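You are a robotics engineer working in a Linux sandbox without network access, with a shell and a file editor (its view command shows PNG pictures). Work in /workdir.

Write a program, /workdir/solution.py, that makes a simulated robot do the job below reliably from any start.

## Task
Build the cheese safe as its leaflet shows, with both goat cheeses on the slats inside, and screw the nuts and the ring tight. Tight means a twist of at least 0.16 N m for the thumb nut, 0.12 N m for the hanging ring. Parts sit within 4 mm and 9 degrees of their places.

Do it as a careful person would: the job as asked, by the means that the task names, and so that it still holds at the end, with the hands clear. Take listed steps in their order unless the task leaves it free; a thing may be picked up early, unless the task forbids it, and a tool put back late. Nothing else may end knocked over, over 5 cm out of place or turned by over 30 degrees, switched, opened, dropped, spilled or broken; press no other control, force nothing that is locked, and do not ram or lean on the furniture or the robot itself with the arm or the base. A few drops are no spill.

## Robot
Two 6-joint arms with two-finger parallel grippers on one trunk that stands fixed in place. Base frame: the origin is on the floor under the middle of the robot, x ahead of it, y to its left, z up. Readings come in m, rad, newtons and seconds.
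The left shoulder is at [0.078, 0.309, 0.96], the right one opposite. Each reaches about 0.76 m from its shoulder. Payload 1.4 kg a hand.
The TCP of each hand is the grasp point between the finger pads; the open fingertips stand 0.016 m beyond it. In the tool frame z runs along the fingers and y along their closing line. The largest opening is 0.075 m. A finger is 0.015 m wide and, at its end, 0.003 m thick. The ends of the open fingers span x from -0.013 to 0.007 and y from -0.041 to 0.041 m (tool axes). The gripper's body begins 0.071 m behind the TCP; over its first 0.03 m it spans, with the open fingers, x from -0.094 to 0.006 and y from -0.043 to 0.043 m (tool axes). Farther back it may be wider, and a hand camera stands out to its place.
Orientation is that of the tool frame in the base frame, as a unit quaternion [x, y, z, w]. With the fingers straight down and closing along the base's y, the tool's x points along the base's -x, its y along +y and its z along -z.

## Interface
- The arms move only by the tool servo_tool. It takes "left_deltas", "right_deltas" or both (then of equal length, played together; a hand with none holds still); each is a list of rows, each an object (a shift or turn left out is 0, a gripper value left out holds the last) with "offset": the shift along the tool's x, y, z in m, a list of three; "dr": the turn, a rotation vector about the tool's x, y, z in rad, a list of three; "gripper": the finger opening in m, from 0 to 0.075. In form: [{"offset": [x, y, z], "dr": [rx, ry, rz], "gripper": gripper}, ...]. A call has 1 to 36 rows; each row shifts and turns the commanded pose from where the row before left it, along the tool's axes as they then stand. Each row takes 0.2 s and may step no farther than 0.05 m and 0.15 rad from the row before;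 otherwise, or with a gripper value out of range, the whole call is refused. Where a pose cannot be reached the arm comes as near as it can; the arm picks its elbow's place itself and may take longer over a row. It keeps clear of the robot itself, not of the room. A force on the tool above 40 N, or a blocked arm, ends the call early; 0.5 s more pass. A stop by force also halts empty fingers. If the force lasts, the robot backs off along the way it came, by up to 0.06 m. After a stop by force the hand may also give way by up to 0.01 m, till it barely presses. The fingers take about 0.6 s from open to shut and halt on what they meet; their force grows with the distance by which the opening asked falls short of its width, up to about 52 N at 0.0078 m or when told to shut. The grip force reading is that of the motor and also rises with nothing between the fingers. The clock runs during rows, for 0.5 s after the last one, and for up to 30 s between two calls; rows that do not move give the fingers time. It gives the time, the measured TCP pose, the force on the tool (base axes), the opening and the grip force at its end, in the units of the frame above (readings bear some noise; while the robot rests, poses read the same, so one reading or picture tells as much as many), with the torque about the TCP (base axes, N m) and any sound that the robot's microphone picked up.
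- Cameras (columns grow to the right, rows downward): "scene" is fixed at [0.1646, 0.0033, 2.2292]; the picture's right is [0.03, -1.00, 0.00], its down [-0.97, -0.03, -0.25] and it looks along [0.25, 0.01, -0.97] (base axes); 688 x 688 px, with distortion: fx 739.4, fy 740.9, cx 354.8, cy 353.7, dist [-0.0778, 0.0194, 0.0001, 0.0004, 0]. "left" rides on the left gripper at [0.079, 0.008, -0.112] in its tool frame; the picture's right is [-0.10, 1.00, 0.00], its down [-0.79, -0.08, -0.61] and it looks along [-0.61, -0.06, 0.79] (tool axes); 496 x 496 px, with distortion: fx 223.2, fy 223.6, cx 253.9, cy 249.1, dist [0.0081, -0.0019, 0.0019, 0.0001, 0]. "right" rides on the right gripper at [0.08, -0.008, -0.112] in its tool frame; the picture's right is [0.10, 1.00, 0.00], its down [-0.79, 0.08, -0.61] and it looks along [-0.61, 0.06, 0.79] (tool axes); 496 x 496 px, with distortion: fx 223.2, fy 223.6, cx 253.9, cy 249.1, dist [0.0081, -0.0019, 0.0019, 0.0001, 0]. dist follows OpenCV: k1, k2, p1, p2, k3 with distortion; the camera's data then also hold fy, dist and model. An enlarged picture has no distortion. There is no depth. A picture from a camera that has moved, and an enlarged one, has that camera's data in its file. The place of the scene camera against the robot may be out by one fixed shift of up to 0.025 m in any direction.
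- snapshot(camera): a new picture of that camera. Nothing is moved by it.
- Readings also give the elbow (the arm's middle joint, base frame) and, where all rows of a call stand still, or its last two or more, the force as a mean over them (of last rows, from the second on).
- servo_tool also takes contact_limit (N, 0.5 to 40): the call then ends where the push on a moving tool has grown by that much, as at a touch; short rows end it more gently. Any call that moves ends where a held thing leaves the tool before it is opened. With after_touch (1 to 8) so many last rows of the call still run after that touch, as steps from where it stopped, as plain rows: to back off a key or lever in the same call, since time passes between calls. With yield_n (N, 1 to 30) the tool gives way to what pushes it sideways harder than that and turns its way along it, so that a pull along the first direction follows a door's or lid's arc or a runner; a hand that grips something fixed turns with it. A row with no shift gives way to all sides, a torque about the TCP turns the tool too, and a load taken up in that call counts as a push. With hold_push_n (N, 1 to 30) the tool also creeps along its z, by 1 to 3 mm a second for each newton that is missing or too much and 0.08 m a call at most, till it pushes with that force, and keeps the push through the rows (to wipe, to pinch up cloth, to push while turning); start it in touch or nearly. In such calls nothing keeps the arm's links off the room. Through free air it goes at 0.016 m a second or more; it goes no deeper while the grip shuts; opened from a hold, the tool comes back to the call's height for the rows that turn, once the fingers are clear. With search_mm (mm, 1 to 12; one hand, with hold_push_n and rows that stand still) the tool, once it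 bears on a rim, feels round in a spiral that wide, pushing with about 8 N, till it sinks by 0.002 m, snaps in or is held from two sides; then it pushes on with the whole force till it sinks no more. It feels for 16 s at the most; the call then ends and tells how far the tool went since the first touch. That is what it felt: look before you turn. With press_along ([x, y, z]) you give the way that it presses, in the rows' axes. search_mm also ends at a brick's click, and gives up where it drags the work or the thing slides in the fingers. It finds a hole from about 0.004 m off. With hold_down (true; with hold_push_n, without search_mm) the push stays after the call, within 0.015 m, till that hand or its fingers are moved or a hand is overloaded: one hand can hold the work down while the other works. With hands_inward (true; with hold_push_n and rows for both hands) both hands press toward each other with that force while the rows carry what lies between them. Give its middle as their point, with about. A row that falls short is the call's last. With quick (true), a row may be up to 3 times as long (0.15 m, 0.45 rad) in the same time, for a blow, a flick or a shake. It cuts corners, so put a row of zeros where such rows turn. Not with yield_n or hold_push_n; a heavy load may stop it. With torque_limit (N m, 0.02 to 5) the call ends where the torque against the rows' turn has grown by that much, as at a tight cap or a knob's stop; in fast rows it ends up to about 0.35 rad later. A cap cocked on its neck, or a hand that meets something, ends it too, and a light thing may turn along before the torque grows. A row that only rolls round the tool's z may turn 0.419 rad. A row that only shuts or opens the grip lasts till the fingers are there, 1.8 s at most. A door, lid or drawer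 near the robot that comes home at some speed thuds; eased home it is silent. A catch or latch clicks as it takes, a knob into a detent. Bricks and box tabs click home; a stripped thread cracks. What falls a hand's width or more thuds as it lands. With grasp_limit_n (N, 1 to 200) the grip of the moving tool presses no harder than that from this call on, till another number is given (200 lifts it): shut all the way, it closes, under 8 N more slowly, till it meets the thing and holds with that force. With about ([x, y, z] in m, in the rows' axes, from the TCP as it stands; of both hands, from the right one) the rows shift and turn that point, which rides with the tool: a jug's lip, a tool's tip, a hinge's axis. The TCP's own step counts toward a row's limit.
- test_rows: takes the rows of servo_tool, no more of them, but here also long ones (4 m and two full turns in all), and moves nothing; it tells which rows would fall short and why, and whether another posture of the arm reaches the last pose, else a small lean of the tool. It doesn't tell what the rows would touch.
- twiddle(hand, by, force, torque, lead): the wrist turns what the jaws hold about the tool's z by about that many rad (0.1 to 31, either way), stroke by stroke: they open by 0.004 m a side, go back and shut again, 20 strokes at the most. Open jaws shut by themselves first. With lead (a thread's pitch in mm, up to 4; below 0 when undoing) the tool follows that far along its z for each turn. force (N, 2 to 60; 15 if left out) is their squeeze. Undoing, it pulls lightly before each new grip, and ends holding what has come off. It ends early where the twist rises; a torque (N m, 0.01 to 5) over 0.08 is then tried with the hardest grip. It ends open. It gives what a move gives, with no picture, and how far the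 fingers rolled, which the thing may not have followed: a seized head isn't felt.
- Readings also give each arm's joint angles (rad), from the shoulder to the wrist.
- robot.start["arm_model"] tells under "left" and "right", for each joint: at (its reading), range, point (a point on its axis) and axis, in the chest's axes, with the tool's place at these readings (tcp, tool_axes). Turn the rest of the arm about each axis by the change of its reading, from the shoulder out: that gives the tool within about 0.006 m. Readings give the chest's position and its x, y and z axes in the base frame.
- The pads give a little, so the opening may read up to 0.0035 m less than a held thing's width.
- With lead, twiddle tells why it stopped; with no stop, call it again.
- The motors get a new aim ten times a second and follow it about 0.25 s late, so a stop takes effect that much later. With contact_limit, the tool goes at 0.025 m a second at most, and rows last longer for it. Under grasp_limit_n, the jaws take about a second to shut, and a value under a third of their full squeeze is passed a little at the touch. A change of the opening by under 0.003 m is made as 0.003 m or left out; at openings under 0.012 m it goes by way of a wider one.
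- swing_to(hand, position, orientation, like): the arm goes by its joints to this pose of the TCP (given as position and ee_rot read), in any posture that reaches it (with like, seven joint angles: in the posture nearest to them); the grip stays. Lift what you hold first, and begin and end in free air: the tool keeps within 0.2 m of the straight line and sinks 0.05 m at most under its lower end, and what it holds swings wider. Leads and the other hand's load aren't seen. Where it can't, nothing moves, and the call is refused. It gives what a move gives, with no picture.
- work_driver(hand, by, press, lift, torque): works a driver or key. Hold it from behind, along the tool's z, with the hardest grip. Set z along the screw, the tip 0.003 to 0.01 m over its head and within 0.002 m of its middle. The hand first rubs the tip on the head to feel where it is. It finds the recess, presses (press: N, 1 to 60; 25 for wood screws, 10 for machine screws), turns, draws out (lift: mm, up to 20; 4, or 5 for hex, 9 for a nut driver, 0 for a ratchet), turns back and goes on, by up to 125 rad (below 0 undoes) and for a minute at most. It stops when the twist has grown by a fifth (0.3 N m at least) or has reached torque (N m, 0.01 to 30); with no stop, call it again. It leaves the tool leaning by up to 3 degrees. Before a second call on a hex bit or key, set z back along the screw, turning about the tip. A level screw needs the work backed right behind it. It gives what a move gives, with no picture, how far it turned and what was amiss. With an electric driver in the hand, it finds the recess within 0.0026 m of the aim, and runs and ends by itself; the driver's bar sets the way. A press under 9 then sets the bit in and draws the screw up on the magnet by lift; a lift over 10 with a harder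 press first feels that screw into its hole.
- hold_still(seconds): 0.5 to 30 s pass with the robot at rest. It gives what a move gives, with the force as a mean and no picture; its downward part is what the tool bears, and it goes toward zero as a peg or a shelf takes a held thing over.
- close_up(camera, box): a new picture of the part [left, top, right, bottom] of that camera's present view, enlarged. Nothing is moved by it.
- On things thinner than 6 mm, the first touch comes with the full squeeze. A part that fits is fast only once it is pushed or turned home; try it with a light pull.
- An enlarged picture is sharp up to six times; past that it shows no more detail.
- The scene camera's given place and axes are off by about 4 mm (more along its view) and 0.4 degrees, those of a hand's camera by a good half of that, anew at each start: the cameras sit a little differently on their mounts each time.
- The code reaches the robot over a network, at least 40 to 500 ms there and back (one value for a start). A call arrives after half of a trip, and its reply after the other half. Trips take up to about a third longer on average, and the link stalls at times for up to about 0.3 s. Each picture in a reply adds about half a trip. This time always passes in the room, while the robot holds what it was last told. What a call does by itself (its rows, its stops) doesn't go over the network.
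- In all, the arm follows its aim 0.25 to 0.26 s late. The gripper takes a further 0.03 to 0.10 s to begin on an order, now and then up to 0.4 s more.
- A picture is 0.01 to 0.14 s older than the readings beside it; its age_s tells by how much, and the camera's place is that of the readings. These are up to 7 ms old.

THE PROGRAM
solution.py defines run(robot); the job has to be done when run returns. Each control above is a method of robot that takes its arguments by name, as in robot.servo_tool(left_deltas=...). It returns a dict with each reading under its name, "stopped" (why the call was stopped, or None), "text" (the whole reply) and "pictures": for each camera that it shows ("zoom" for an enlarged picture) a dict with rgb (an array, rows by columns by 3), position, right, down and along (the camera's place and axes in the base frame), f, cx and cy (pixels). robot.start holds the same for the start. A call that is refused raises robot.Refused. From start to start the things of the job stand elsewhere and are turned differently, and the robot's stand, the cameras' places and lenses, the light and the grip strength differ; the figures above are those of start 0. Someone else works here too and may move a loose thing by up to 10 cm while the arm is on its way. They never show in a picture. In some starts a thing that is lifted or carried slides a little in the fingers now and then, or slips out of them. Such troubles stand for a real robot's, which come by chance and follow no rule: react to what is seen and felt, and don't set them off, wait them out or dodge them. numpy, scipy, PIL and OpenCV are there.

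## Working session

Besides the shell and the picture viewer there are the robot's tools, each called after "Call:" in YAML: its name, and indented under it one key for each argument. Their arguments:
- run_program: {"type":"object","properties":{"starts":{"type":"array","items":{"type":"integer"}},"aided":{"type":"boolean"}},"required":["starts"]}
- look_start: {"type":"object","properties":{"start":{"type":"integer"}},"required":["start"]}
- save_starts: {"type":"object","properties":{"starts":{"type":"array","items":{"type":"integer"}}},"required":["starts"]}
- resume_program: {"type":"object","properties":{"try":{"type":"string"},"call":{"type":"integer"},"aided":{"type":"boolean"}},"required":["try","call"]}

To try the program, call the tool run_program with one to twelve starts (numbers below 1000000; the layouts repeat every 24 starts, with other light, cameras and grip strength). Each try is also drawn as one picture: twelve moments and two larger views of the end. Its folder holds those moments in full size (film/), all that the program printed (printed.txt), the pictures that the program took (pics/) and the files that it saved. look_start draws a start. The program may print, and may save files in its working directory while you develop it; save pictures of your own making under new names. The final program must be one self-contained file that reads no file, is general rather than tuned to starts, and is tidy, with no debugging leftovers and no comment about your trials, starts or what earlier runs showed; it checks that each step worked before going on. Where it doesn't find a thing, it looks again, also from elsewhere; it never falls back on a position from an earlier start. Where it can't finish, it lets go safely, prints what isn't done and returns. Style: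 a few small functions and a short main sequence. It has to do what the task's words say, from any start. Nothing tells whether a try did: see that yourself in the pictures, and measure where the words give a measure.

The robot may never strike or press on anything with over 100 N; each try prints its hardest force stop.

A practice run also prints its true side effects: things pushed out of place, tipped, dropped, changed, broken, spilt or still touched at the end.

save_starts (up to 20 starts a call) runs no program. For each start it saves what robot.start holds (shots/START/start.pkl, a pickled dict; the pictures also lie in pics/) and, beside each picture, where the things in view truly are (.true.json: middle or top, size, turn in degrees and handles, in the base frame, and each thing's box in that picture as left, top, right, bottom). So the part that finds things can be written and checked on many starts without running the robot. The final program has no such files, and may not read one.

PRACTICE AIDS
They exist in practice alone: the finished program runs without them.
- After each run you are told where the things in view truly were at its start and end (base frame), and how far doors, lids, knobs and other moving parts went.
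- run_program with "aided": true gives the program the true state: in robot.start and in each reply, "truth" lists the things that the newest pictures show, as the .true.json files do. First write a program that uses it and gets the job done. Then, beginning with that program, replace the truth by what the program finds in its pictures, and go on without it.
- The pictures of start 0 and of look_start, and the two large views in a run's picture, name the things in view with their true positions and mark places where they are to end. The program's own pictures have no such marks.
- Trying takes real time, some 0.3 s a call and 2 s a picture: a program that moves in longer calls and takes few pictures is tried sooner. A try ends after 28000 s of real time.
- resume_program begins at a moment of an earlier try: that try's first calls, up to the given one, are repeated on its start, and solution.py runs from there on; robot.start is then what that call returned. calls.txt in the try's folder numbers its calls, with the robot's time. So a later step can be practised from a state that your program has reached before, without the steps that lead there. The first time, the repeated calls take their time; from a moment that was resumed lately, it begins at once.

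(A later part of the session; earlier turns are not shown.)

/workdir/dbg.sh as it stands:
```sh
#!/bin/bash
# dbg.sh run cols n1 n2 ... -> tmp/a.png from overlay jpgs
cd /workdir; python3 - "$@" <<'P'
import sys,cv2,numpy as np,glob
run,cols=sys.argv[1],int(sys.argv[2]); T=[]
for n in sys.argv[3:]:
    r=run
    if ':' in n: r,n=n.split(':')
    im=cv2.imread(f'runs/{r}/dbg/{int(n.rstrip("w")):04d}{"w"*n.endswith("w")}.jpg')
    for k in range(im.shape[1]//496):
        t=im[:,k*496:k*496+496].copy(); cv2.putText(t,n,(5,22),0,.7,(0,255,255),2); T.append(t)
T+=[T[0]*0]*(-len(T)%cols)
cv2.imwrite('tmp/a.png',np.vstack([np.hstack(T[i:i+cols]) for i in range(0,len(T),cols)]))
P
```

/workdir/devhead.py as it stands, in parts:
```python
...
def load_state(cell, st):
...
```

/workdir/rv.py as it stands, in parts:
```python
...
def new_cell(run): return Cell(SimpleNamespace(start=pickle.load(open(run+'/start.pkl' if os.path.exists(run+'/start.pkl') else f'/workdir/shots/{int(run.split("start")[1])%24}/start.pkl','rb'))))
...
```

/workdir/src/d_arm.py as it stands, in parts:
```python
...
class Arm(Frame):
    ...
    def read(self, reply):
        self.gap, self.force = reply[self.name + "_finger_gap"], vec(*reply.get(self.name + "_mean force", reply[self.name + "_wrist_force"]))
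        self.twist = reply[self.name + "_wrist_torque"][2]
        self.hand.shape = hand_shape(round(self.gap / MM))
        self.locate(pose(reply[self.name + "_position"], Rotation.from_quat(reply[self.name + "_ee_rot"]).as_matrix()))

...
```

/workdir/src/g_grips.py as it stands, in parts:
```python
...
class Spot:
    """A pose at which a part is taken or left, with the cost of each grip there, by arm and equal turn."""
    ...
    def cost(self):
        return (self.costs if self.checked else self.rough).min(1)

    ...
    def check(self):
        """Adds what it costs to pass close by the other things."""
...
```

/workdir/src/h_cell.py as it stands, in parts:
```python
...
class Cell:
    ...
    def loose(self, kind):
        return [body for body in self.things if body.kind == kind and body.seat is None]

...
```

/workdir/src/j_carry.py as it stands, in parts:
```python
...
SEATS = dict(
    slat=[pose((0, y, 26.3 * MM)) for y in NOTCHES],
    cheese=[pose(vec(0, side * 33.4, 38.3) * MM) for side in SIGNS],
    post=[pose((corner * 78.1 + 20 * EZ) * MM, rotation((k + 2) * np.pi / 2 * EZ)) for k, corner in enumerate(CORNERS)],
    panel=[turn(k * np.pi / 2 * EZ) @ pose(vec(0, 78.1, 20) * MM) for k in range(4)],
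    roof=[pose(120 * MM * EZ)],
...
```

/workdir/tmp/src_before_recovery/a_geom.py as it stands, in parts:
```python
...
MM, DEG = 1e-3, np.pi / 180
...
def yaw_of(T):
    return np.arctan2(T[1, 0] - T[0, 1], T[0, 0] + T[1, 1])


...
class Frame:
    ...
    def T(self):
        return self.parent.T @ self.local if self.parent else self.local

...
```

```bash
cd /workdir; for r in 26 27 30; do echo == $r; grep -n -B7 -A3 "held thing left" runs/021_start$r/log.txt | cut -c1-190 | head -24; done; echo; grep -B12 -A2 "nut has slipped" runs/021_start30/log.txt | cut -c1-170
```

```text
== 26
286-213 t462 r283 sent l20 F[2 1 0] g71.3 
287-214 t462 r284 look l cheese 1.73
288-214 t462 r284 line up [-0.8  1.4 -1.3 -0.2 -0.1 -0.1]
289-215 t464 r285 sent l4 F[0 0 1] g71.3 
290-216 t464 r285 look l cheese 1.66
291-216 t464 r285 line up [ 0.8 -0.4 -0.4 -0.2  0.2 -0.4]
292-217 t468 r287 sent l2 F[0 0 1] g54.8 
293:218 t470 r288 sent l5 F[ 1  1 -1] g47.5 stopped in row 5 (left hand): the held thing left the tool; the commanded pose is now the measured one
294:218 t470 r288 trouble Failed('the left arm was stopped: stopped in row 5 (left hand): the held thing left the tool; the commanded pose is now the measured one')
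295-219 t472 r288 sent l5 F[ 0  0 -1] g17.3 
296-219 t472 r288 trouble Failed('the cheese has slipped out')
297-220 t474 r289 sent l1 F[-1 -1  0] g29.7 
== 27
164-101 t204 r160 look r cheese 1.53
165-101 t204 r160 line up [ 2.6  1.8  1.8 -0.1 -0.   0.1]
166-102 t207 r160 sent r3 F[0 1 0] g71.0 
167-103 t207 r161 look r cheese 1.53
168-103 t207 r161 line up [ 1.7  0.5  0.  -0.1 -0.1  0.1]
169-104 t209 r161 sent r3 F[0 1 0] g71.0 
170-105 t212 r162 sent r2 F[0 1 0] g54.9 
171:106 t214 r163 sent r5 F[ 0  0 -1] g35.6 stopped in row 5 (right hand): the held thing left the tool; the commanded pose is now the measured one
172:106 t214 r163 trouble Failed('the right arm was stopped: stopped in row 5 (right hand): the held thing left the tool; the commanded pose is now the measured one')
173-107 t216 r164 sent r5 F[ 1  1 -1] g0.0 
174-107 t216 r164 trouble Failed('the cheese has slipped out')
175-108 t218 r164 sent r1 F[0 0 0] g12.0 
--
1598-1152 t2712 r1925 sent r1 F[-2 -1  0] g33.8 
1599-1153 t2718 r1931 sent r28 F[4 2 0] g33.8 
1600-1153 t2718 r1931 stroke ring 10 179 twist 0.01 height 5.94 turns 1.18 
1601-1154 t2726 r1933 sent r30 F[1 1 0] g48.9 
1602-1155 t2726 r1935 look r ring 1.85 base -1.00
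1603-1155 t2726 r1935 line up [ 0.9  0.7  0.6 -0.5  0.1 -0.9]
1604-1156 t2729 r1935 sent r1 F[1 0 0] g34.1 
1605:1157 t2735 r1941 sent r28 F[-5 -3  0] g15.1 stopped in row 26 (right hand): the held thing left the tool; the commanded pose is now the measured one
1606-1157 t2735 r1941 stroke ring 10 180 twist -0.02 height 5.5 turns 1.68 stopped in row 26 (right hand)
1607-1158 t2742 r1943 sent r29 F[-2 -1 -1] g48.6 
1608-1159 t2742 r1944 look r ring 1.13 base -1.00
== 30
60-39 t86 r69 sent r5 F[0 0 1] g71.0 
61-40 t86 r70 look r cheese 1.61
62-40 t86 r70 line up [-1.4  1.6  1.5 -0.  -0.2 -0.4]
63-41 t87 r70 sent r3 F[ 2  1 -1] g71.0 
64-42 t87 r71 look r cheese 1.54
65-42 t87 r71 line up [-0.9 -0.6 -0.4  0.4  0.2 -0.2]
66-43 t90 r72 sent r2 F[0 0 0] g54.7 
67:44 t93 r73 sent r5 F[0 0 0] g33.6 stopped in row 5 (right hand): the held thing left the tool; the commanded pose is now the measured one
68:44 t93 r73 trouble Failed('the right arm was stopped: stopped in row 5 (right hand): the held thing left the tool; the commanded pose is now the measured one')
69-45 t95 r74 sent r5 F[-1  0 -1] g1.6 
70-45 t95 r74 trouble Failed('the cheese has slipped out')
71-46 t96 r74 sent r1 F[3 2 0] g14.1 
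--
925-692 t1110 r873 line up [-0.1 -0.1  2.4 -0.   0.1  0. ]
926-693 t1112 r874 sent r3 F[-1  1  1] g39.0 
927-694 t1112 r874 look r nut 1.36
928-694 t1112 r874 line up [-1.6  0.3  0.1 -0.1 -0.1  0.1]
929-695 t1113 r875 sent r3 F[-1  1  2] g39.0 
930-696 t1114 r875 sent r2 F[0 0 0] g22.4 
931-697 t1116 r876 sent r6 F[ 0  0 -2] g22.4 
932:698 t1119 r877 sent r20 F[0 0 0] g0.0 stopped in row 6 (right hand): the held thing left the tool; the commanded pose is now the measured one
933-698 t1119 r877 trouble Failed('the nut has slipped out')
934-699 t1120 r878 sent r1 F[1 0 0] g12.2 
935-700 t1122 r878 sent r5 F[ 1  0 -2] g12.2 

691 t1110 r872 sent r4 F[0 0 1] g39.0 
692 t1110 r873 look r nut 1.38
692 t1110 r873 look r nut 1.46
692 t1110 r873 shifted nut
692 t1110 r873 line up [-0.1 -0.1  2.4 -0.   0.1  0. ]
693 t1112 r874 sent r3 F[-1  1  1] g39.0 
694 t1112 r874 look r nut 1.36
694 t1112 r874 line up [-1.6  0.3  0.1 -0.1 -0.1  0.1]
695 t1113 r875 sent r3 F[-1  1  2] g39.0 
696 t1114 r875 sent r2 F[0 0 0] g22.4 
697 t1116 r876 sent r6 F[ 0  0 -2] g22.4 
698 t1119 r877 sent r20 F[0 0 0] g0.0 stopped in row 6 (right hand): the held thing left the tool; the commanded pose is now the measured one
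698 t1119 r877 trouble Failed('the nut has slipped out')
699 t1120 r878 sent r1 F[1 0 0] g12.2 
700 t1122 r878 sent r5 F[ 1  0 -2] g12.2 
--
1020 t1826 r1467 look r nut 1.64
1020 t1826 r1467 look r nut 1.61
1020 t1826 r1467 line up [-1.8 -0.7  0.  -0.2  0.1 -0.4]
1021 t1829 r1468 sent r5 F[-1  0  2] g38.7 
1022 t1829 r1468 look r nut 1.64
1022 t1829 r1468 line up [ 0.2 -3.6  0.6  0.1 -0.1 -0.3]
1023 t1830 r1469 sent r3 F[-3  1  1] g38.7 
1024 t1830 r1469 look r nut 1.66
1024 t1830 r1469 line up [ 0.2 -3.1  0.   0.1 -0.1 -0. ]
1025 t1832 r1469 sent r3 F[-3  1  1] g38.7 
1026 t1833 r1470 sent r2 F[-1  0  1] g22.4 
1027 t1834 r1471 sent r5 F[ 1  0 -2] g0.0 stopped in row 5 (right hand): the held thing left the tool; the commanded pose is now the measured one
1027 t1834 r1471 trouble Failed('the nut has slipped out')
1028 t1836 r1471 sent r1 F[-1  0  0] g12.2 
1029 t1838 r1472 sent r5 F[ 2 -1 -1] g12.2 
```

View /workdir/runs/021_start30/film.png

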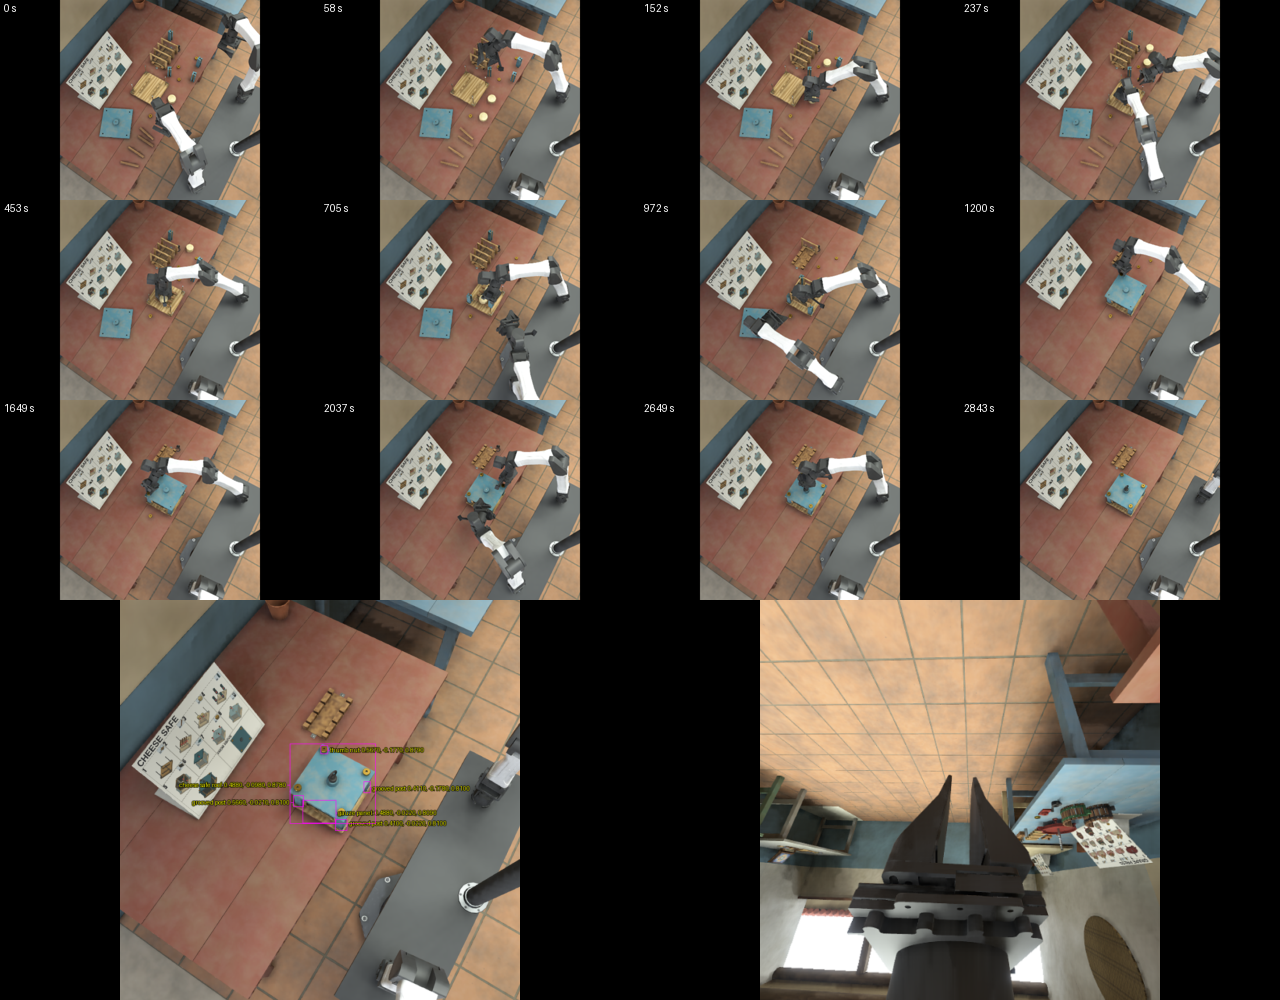

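```bash
cd /workdir; export OMP_NUM_THREADS=1 OPENBLAS_NUM_THREADS=1; grep -hE " leg|step|strokes|started|relocated|gone|trouble" runs/021_start30/log.txt | cut -c1-110 | awk '{$2="";$3="";printf "%s | ",$0}' | fold -w 220; echo; ls runs/021_start26/dbg/step* | tail -3; ls runs/021_start29/dbg/step* | tail -2
cat > tmp/t14.py <<'EOF'
exec(open('/workdir/rv.py').read())
import re
for run in ('021_start26','021_start29','021_start30'):
    L=[l for l in open(f'/workdir/runs/{run}/log.txt') if ' step post' in l]; n=int(L[-1].split()[0])
    cell=new_cell('/workdir/runs/'+run); load_state(cell,pickle.load(open(f'/workdir/runs/{run}/dbg/step{n}.pkl','rb')))
    print(run,n,'edge',cell.edge,'base',cell.base.p,yaw_of(cell.base.T)/DEG)
    P=cell.loose('panel')
    for p in P:
        s=Spot(cell,p,p.T); s.check(); print(' src',p.p,s.cost.min(1),np.isfinite(s.cost).sum())
    for k in range(4):
        for rise in (.145,.125,.11):
            s=Spot(cell,P[0],cell.base.T@SEATS['panel'][k],rise); r=s.cost.min(1); s.check(); print(' seat',k,rise,s.T[:2,3],r,s.cost.min(1),np.isfinite(s.cost).sum())
EOF
python3 tmp/t14.py
```

```text
36   step surveyed [] | 36   leg cheese right 2 7.6 pitch 0 0 | 44   trouble Failed('the right arm was stopped: stopped in row 5 (right hand): the held thing left the t | 45   trouble Failed('the cheese has slipped out')
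 | 70   leg cheese right 2 7.7 pitch 0 0 | 85   leg cheese right 2 8.1 pitch 22 22 | 126   step base [ 484. -103. 740.1] | 126   leg slat left 1 5 pitch 30 30 | 152   step slat | 152   leg slat left 1 5.4 pitch 30 30 | 1
75   step slat | 175   leg slat left 1 5.8 pitch 45 45 | 201   step slat | 201   leg slat left 2 9.9 pitch 0 0 | 219   step slat | 219   leg slat right 1 5.3 pitch 30 30 | 245   step slat | 245   leg cheese right 1 4 pit
ch 0 0 | 273   step cheese | 273   leg cheese right 1 4.2 pitch 23 23 | 297   step cheese | 297   leg post right 1 3.3 pitch 30 30 | 333   step post | 333   leg post right 2 7.4 pitch 45 45 | 347   step post | 347   leg 
post left 1 3.9 pitch 68 67 | 382   step post | 382   leg post right 1 3.6 pitch 30 30 | 452   step post | 452   leg post right 2 7.3 pitch 60 60 | 468   step post | 468   leg post right 1 3.6 pitch 30 30 | 508   step po
st | 508   leg panel right 1 7.3 pitch 67 68 | 550   step panel | 550   leg panel right 1 3.2 pitch 37 37 | 579   step panel | 579   leg panel right 1 3.3 pitch 37 37 | 615   step panel | 615   leg panel right 1 3.4 pitc
h 45 45 | 646   step panel | 646   leg roof left 1 3.4 pitch 37 37 | 684   step roof | 684   leg nut right 1 6.4 pitch 23 22 | 698   trouble Failed('the nut has slipped out') | 708   leg nut right 1 6.8 pitch 38 37 | 736
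   started 138 | 739   step nut | 739   strokes right 142 pitch 37.4 | 859   step nut | 859   leg nut right 1 7.1 pitch 45 45 | 887   started 109 | 890   step nut | 890   strokes right 112 pitch 44.9 | 1018   step nut | 
1018   leg nut right 1 4.9 pitch 0 0 | 1027   trouble Failed('the nut has slipped out') | 1035   leg nut right 1 4.9 pitch 0 0 | 1058   started 201 | 1061   step nut | 1061   strokes right 232 pitch 0.378 | 1144   step n
ut | 1144   leg nut left 1 6 pitch 23 22 | 1172   started 126 | 1175   step nut | 1175   strokes left 195 pitch 7.01 | 1243   step nut | 1243   leg ring right 2 9.6 pitch 46 35 | 1260   step ring | 1260   leg ring right 
1 3.9 pitch 30 30 | 1287   started 126 | 1290   step ring | 1290   strokes right 158 pitch 29.8 | 1428   step ring | 
runs/021_start26/dbg/step420.pkl
runs/021_start26/dbg/step433.pkl
runs/021_start26/dbg/step468.pkl
runs/021_start29/dbg/step392.pkl
runs/021_start29/dbg/step95.pkl
021_start26 468 edge 0.3650000000000002 base [0.5 0.  0.7] 0.001056651079541753
 src [ 0.7 -0.3  0.7] [inf 0.2] 30
 src [ 0.7 -0.3  0.7] [inf 0.2] 29
 src [ 0.7 -0.2  0.7] [inf 0.2] 25
 src [ 0.7 -0.2  0.7] [inf 0.2] 24
 seat 0 0.145 [0.5 0.1] [0.1 0.3] [0.1 0.4] 42
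 seat 0 0.125 [0.5 0.1] [0.1 0.2] [0.1 0.3] 46
 seat 0 0.11 [0.5 0.1] [0.1 0.2] [0.1 0.3] 47
 seat 1 0.145 [0.4 0. ] [0.2 0.2] [0.2 0.2] 57
 seat 1 0.125 [0.4 0. ] [0.1 0.1] [0.1 0.1] 64
 seat 1 0.11 [0.4 0. ] [0.1 0.1] [0.1 0.1] 67
 seat 2 0.145 [ 0.5 -0.1] [0.2 0.1] [0.3 0.1] 44
 seat 2 0.125 [ 0.5 -0.1] [0.2 0.1] [0.3 0.1] 46
 seat 2 0.11 [ 0.5 -0.1] [0.2 0.1] [0.2 0.1] 49
 seat 3 0.145 [0.6 0. ] [1.  0.9] [inf inf] 0
 seat 3 0.125 [0.6 0. ] [0.9 0.9] [2.5 3. ] 5
 seat 3 0.11 [0.6 0. ] [0.6 0.6] [2.  2.2] 6
021_start29 392 edge 0.3710000000000002 base [ 0.5 -0.1  0.7] -0.04089142688407749
 src [ 0.7 -0.4  0.7] [inf 0.2] 27
 src [ 0.7 -0.4  0.7] [inf 0.2] 28
 src [ 0.7 -0.3  0.7] [inf 0.2] 30
 src [ 0.7 -0.3  0.7] [inf 0.2] 30
 seat 0 0.145 [ 0.5 -0. ] [0.2 0.1] [0.2 0.1] 45
 seat 0 0.125 [ 0.5 -0. ] [0.2 0.1] [0.2 0.1] 49
 seat 0 0.11 [ 0.5 -0. ] [0.1 0.1] [0.2 0.1] 50
 seat 1 0.145 [ 0.4 -0.1] [0.2 0.2] [0.2 0.2] 62
 seat 1 0.125 [ 0.4 -0.1] [0.2 0.2] [0.2 0.2] 70
 seat 1 0.11 [ 0.4 -0.1] [0.2 0.1] [0.2 0.1] 73
 seat 2 0.145 [ 0.5 -0.2] [0.5 0.1] [4.4 0.1] 35
 seat 2 0.125 [ 0.5 -0.2] [0.4 0.1] [2.9 0.1] 37
 seat 2 0.11 [ 0.5 -0.2] [0.4 0.1] [2.6 0.1] 38
 seat 3 0.145 [ 0.6 -0.1] [0.8 0.8] [inf inf] 0
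 seat 3 0.125 [ 0.6 -0.1] [0.7 0.7] [inf  3.] 2
 seat 3 0.11 [ 0.6 -0.1] [0.6 0.5] [inf 2.1] 2
021_start30 508 edge 0.3620000000000002 base [ 0.5 -0.1  0.7] 0.6319596336511402
 src [ 0.7 -0.5  0.7] [inf 0.2] 32
 src [ 0.7 -0.4  0.7] [inf 0.2] 34
 src [ 0.7 -0.4  0.7] [inf 0.2] 33
 src [ 0.7 -0.3  0.7] [inf 0.1] 32
 seat 0 0.145 [ 0.5 -0. ] [0.2 0.1] [0.2 0.1] 47
 seat 0 0.125 [ 0.5 -0. ] [0.1 0.1] [0.2 0.1] 50
 seat 0 0.11 [ 0.5 -0. ] [0.1 0.1] [0.1 0.1] 55
 seat 1 0.145 [ 0.4 -0.1] [0.2 0.2] [0.2 0.2] 64
 seat 1 0.125 [ 0.4 -0.1] [0.2 0.2] [0.2 0.2] 71
 seat 1 0.11 [ 0.4 -0.1] [0.1 0.1] [0.1 0.1] 78
 seat 2 0.145 [ 0.5 -0.2] [0.5 0.1] [inf 0.1] 34
 seat 2 0.125 [ 0.5 -0.2] [0.5 0.1] [2.9 0.1] 38
 seat 2 0.11 [ 0.5 -0.2] [0.5 0.1] [2.4 0.1] 39
 seat 3 0.145 [ 0.6 -0.1] [0.6 0.8] [inf 3.7] 2
 seat 3 0.125 [ 0.6 -0.1] [0.5 0.7] [3.9 2.1] 3
 seat 3 0.11 [ 0.6 -0.1] [0.5 0.5] [2.9 1.6] 7
```

```bash
cd /workdir; sed -n '/^1120 /,$p' runs/021_start27/log.txt | grep -vE "line up|sent r[0-9]+ F\[[^]]*\] g[0-9.]+ $" | cut -c1-150 | awk '{$2="";$3="";print}' | head -90
```

```text
(no output)
```

```bash
cd /workdir; for r in 27 30; do grep -E " stroke |strokes" runs/021_start$r/log.txt | awk '{ if ($4=="strokes") printf "\n%s %s %s: ",$5,$6,$8; else printf "[%s %s h%s t%s%s] ",$6,$7,$11,$9,($14!=""?" S":"") }' | sed -E 's/ t-?0(\.0[0-9])?\]/]/g' | fold -w 230; done
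```

```text
right 195 7.48: [10 195 h5.78] [10 195 h5.29] [10 195 h4.69] [10 195 h4.25] [10 195 h3.73] [10 194 h3.19] [10 194 h2.6] [10 194 h2.12] [200 194 h1.57] [200 195 h1.01] [200 121 h0.69 t-0.08 S] [200 5.41 h0.745 t-0.1 S] [40 29.1 h0.
684 t0.11] 
right 135 37.4: [10 135 h6.5] [10 135 h6.05] [10 134 h5.66] [10 135 h5.27] [10 135 h4.89] [10 134 h4.54] [10 135 h4.21] [10 135 h3.87] [10 134 h3.47] [10 135 h3.09] [10 135 h2.79] [10 135 h2.4] [200 134 h2.04] [200 134 h1.65] [200
 134 h1.34] [200 105 h1.03 t-0.09 S] [200 1.93 h1.18 t-0.16 S] [40 28.9 h1.11 t0.17] 
right 232 0.207: [10 232 h5.45] [10 232 h4.82] [10 232 h4.25] [10 232 h3.61] [10 232 h3.12] [10 232 h2.5] [10 232 h1.9] [200 232 h1.32] [200 230 h0.826 t0.3] [200 2.72 h-0.193 t-0.05 S] [200 2.83 h-0.169 t-0.03 S] [40 28.5 h-0.065
4 t0.21] 
left 218 7.33: [10 217 h5.53] [10 217 h4.92] [10 217 h4.36] [10 217 h3.79] [10 217 h3.09] [10 217 h2.52] [10 217 h1.88] [200 217 h1.32] [200 217 h0.67] [200 94.7 h0.408 t0 S] [200 3.9 h0.436 t-0.11 S] [40 29.2 h0.39 t0.2] 
right 218 7.57: 
right 188 7.46: [10 115 h6.38] [10 179 h5.94] [10 180 h5.5 t-0.02 S] [200 182 h5.06] [10 180 h4.57] [10 180 h4.12] [10 180 h3.59] [10 180 h3.05] [10 180 h2.58] [200 181 h1.97] [200 180 h1.42] [200 181 h0.9] [200 25.5 h0.803 t0.07 
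S] [200 0.143 h0.757 t0.14 S] 
right 142 37.4: [10 142 h5.9] [10 142 h5.56] [10 142 h5.16] [10 142 h4.76] [10 142 h4.35] [10 142 h4] [10 143 h3.61] [10 142 h3.22] [10 142 h2.87] [10 142 h2.44] [10 142 h2.09] [200 142 h1.67] [200 141 h1.3] [200 142 h0.937] [200 
142 h0.542 t0.12] [200 3.76 h0.821 t-0.09 S] [200 3.66 h0.858 t0.01 S] [40 28.4 h0.785 t0.2] 
right 112 44.9: [10 112 h6.01] [10 113 h5.74] [10 112 h5.4] [10 112 h5.14] [10 112 h4.88] [10 112 h4.62] [10 112 h4.29] [10 112 h4.03] [10 112 h3.76] [10 112 h3.51] [10 112 h3.27] [10 112 h2.8] [10 112 h2.61] [10 112 h2.4] [200 11
2 h2.08] [200 111 h1.84] [200 111 h1.57] [200 112 h1.16] [200 55.4 h1.1 t-0.08 S] [200 11.1 h0.991 t-0.03 S] [40 28.6 h1.14] 
right 232 0.378: [10 232 h5.34] [10 232 h4.76] [10 232 h4.16] [10 233 h3.63] [10 232 h2.99] [10 232 h2.42] [10 232 h1.88] [200 232 h1.27] [200 204 h0.696 t-0.02 S] [200 2.92 h0.837 t-0.07 S] [40 28.8 h0.76 t0.25] 
left 195 7.01: [10 195 h5.72] [10 195 h5.21] [10 195 h4.57] [10 195 h4] [10 195 h3.46] [10 195 h2.94] [10 195 h2.43] [10 195 h1.87] [200 195 h1.3] [200 194 h0.738] [200 137 h0.349 t-0.09 S] [200 3.46 h0.426 t-0.08 S] [40 29.2 h0.3
15 t0.14] 
right 158 29.8: [10 90.9 h6.42] [10 91.6 h6.18] [10 89.8 h6.05] [10 89.9 h5.65 t0.1] [10 91.2 h5.48] [10 90.7 h5.05] [10 89.7 h4.89] [10 90.2 h4.53] [10 90.8 h4.38] [10 92.2 h4.01] [10 90 h3.87] [10 89.6 h3.49] [10 91 h3.34] [10 9
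0.2 h2.93] [10 89.9 h2.77] [10 89.9 h2.42] [10 90.8 h2.3] [200 90.4 h1.86] [200 89.5 h1.71] [200 89.8 h1.33] [200 91.1 h1.21] [200 90.2 h0.811] [200 54.8 h0.764 t-0.15 S] [200 1.26 h0.659 t0.09 S] 
```

```bash
cd /workdir; awk '$1>=1095 && $1<=1175' runs/021_start27/log.txt | cut -c1-150 | awk '{$2="";$3="";print}' | grep -vE "sent r[0-9]+ F\[[^]]*\] g[0-9.]+$" | head -70; ./dbg.sh 021_start27 4 1137 1151 1155 1159
```

```text
1095   sent l4 F[ 0 0 -1] g34.6
1095   step nut
1095   leg ring right 2 9.6 pitch 38 42
1096   sent l30 F[-1 2 2] g34.6
1098   look r ring 1.48
1098   look r ring 1.51
1098   line up [ 1.1 -0.3 1.8 0.2 0. -0.2]
1100   look r ring 1.33
1100   look r ring 1.36
1100   line up [ 0.3 0.3 1.4 -0.1 0.4 -0. ]
1105   look r+s ring 1.82
1105   look r+s ring 1.83
1109   look r ring 1.65
1109   look r ring 1.65
1109   step ring
1109   leg ring right 1 3.7 pitch 22 22
1111   look r ring 1.71
1111   line up [-3.1 -1.2 -0.1 0.1 -0.9 -0.4]
1113   look r ring 1.73
1113   line up [ 0. -0.8 1.8 0.4 0.1 0.1]
1115   look r ring 1.68
1115   line up [-0.6 0.1 0.9 0.2 -0. 0.1]
1119   sent l31 F[ 1 -1 0] g34.6
1121   look r+l ring 1.77 base -1.00
1121   look r+l ring 1.78 base -1.00
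1121   line up [-0.2 -0.7 2. 0.5 -0.2 -0.1]
1124   look r+l ring 1.79 base -1.00
1124   line up [ 0.1 -1.2 0.2 -0. -0.5 -0.3]
1127   look r+l ring 1.76 base -1.00
1127   line up [ 0.2 -1.3 0.4 -0. -0.5 -0.4]
1130   look r+l ring 1.74 base -1.00
1130   line up [-0.3 -0.1 1.5 0.1 -0.3 -0.1]
1133   look r+l ring 1.71 base -1.00
1133   lowered ring 0.005 [ 0.4 0.4 2. 0.5 -0.1 0.3] [-4.1 -0.9 2. ]
1134   sent l31 F[ 0 -1 -2] g34.6
1135   started 132
1138   look r ring 1.70 base -1.00
1138   seated ring [ 0.1 -0.2 6.1 -0.1 -0.1 -131.9]
1138   step ring
1138   strokes right 218 pitch 7.57
1138   trouble Failed('the right arm does not reach that far')
1140   look s base 1.39 roof 1.76 post -1.00 post -1.00 post -1.00 post -1.00 cheese -1.00 slat -1.00
1141   look s ring 1.76
1141   strokes right 188 pitch 7.46
1143   look r ring 1.78 base -1.00
1143   line up [ 2.7 0.5 -0.5 -0.1 0.6 -0.1]
1145   look r ring 1.86 base -1.00
1145   line up [-1.6 0. -1.7 -0. -0.3 -0.1]
1147   look r ring 1.85 base -1.00
1147   line up [ 1. 0.2 0.3 -0.1 0.2 -0.1]
1149   stroke ring 10 115 twist 0.06 height 6.38 turns 0.686
1151   look r ring 1.82 base -1.00
1151   line up [-0.9 1. -1. -0.4 -0. -0.5]
1153   stroke ring 10 179 twist 0.01 height 5.94 turns 1.18
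1155   look r ring 1.85 base -1.00
1155   line up [ 0.9 0.7 0.6 -0.5 0.1 -0.9]
1157   sent r28 F[-5 -3 0] g15.1 stopped in row 26 (right hand): the held thing left the tool; the commanded pose is now the measured one
1157   stroke ring 10 180 twist -0.02 height 5.5 turns 1.68 stopped in row 26 (right hand)
1159   look r ring 1.13 base -1.00
1159   look r ring 1.14 base -1.00
1159   line up [ 1.3 1. -0.1 -0.5 0.2 0.1]
1162   stroke ring 200 182 twist 0.08 height 5.06 turns 2.19
1164   look r ring 1.13 base -1.00
1164   line up [ 1.2 1.8 -1.9 -0.5 0.2 -0.5]
1166   look r ring 1.16 base -1.00
1166   line up [ 1.2 1.8 -0.9 -0.4 0.1 -0.3]
1169   stroke ring 10 180 twist 0.02 height 4.57 turns 2.69
1171   look r ring 1.15 base -1.00
1171   line up [ 0.1 0.8 -0.3 -0.3 0.1 -0.4]
1173   stroke ring 10 180 twist 0.03 height 4.12 turns 3.19[ WARN:0@0.008] global loadsave.cpp:275 findDecoder imread_('runs/021_start27/dbg/1137.jpg'): can't open/read file: check file path/integrity
Traceback (most recent call last):
  File "<stdin>", line 7, in <module>
AttributeError: 'NoneType' object has no attribute 'shape'
```

View /workdir/tmp/a.png

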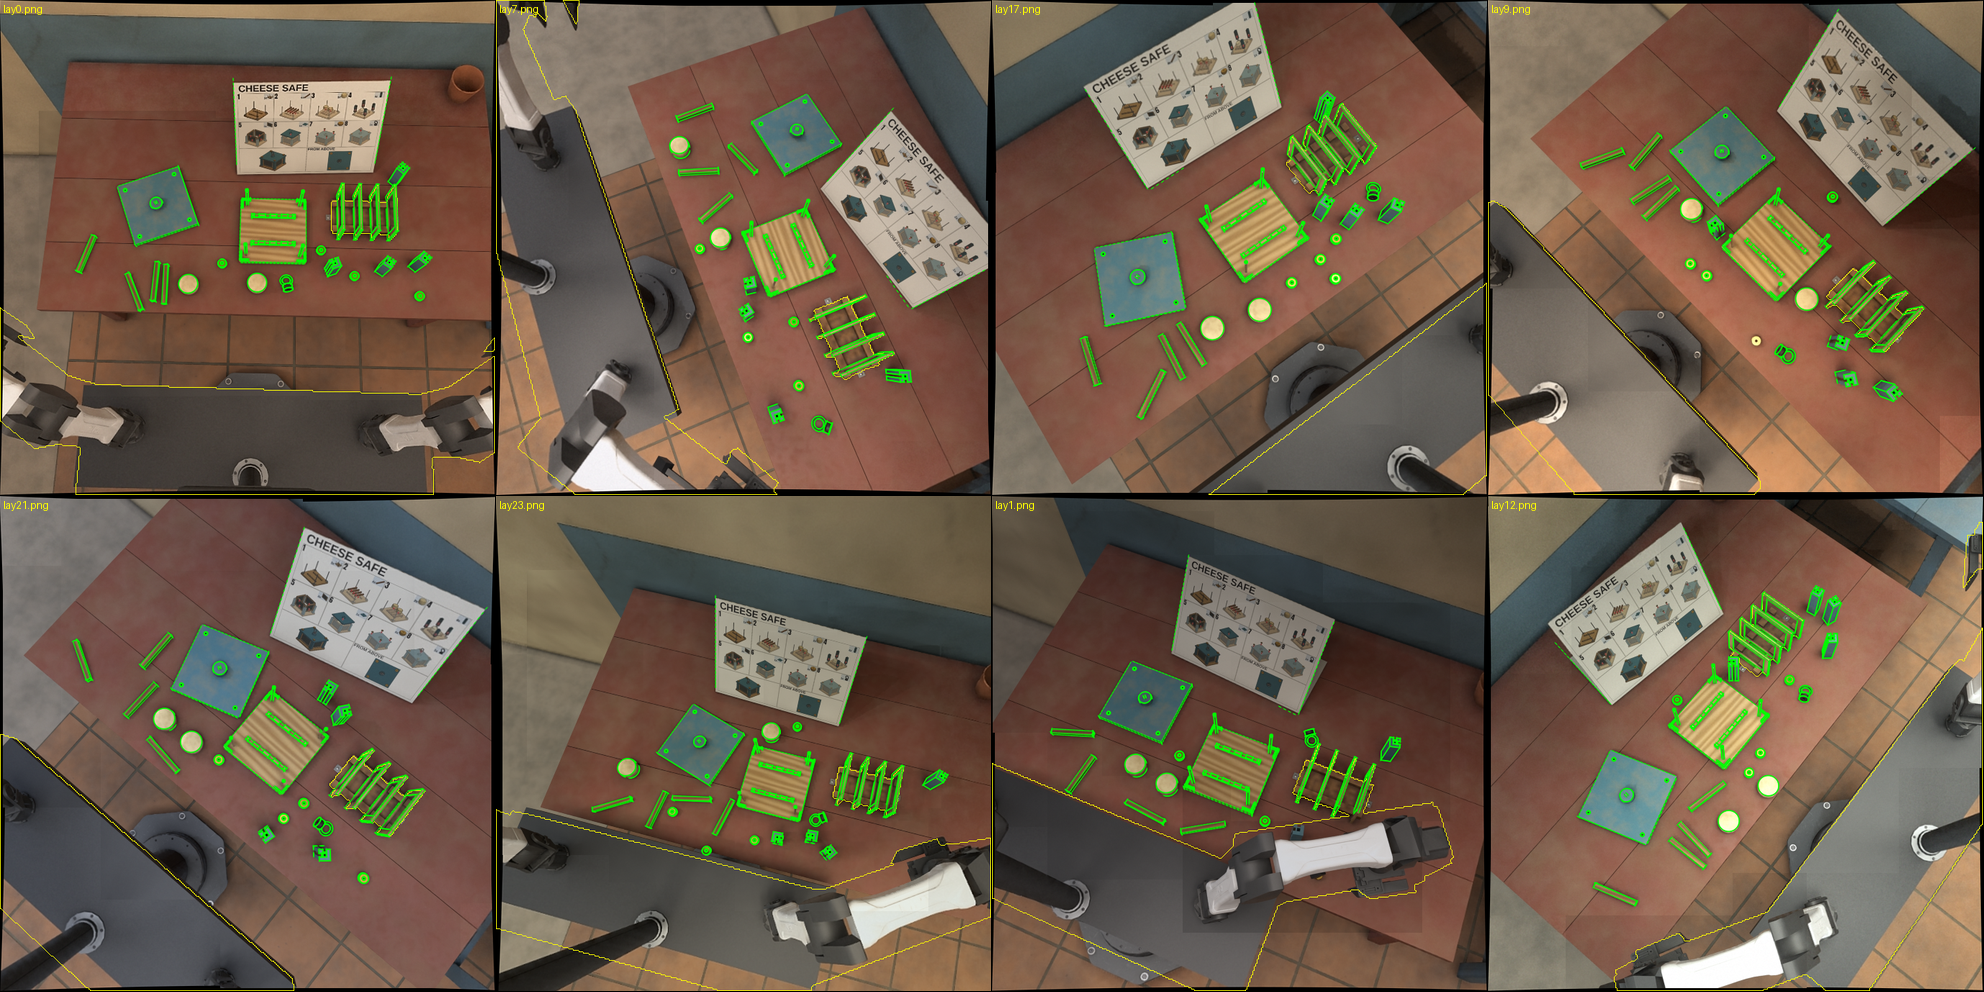

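```bash
cd /workdir; ./dbg.sh 021_start27 4 1151 1155 1159 1171; awk '$1>=1171' runs/021_start27/log.txt | grep -E "look|stroke" | awk '{$2="";$3="";printf "%s |",$0}' | cut -c1-1500
```

```text
1171   look r ring 1.15 base -1.00 |1173   stroke ring 10 180 twist 0.03 height 4.12 turns 3.19 |1175   look r ring 1.16 base -1.00 |1177   stroke ring 10 180 twist 0.03 height 3.59 turns 3.69 |1179   look r ring 1.13 base -1.00 |1181   stroke ring 10 180 twist 0.03 height 3.05 turns 4.19 |1183   look r ring 1.13 base -1.00 |1185   stroke ring 10 180 twist 0.02 height 2.58 turns 4.69 |1187   look r ring 1.14 base -1.00 |1189   look r ring 1.13 base -1.00 |1193   stroke ring 200 181 twist 0.07 height 1.97 turns 5.2 |1195   look r ring 1.16 base -1.00 |1197   look r ring 1.15 base -1.00 |1201   stroke ring 200 180 twist 0.01 height 1.42 turns 5.7 |1203   look r ring 1.17 base -1.00 |1205   look r ring 1.14 base -1.00 |1209   stroke ring 200 181 twist 0.07 height 0.9 turns 6.2 |1211   look r ring 1.15 base -1.00 |1213   look r ring 1.15 base -1.00 |1216   stroke ring 200 25.5 twist 0.07 height 0.803 turns 6.27 stopped in row 8 (right hand): |1218   look r ring 1.18 base -1.00 |1220   stroke ring 200 0.143 twist 0.14 height 0.757 turns 6.27 stopped in row 3 (right hand): |
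```

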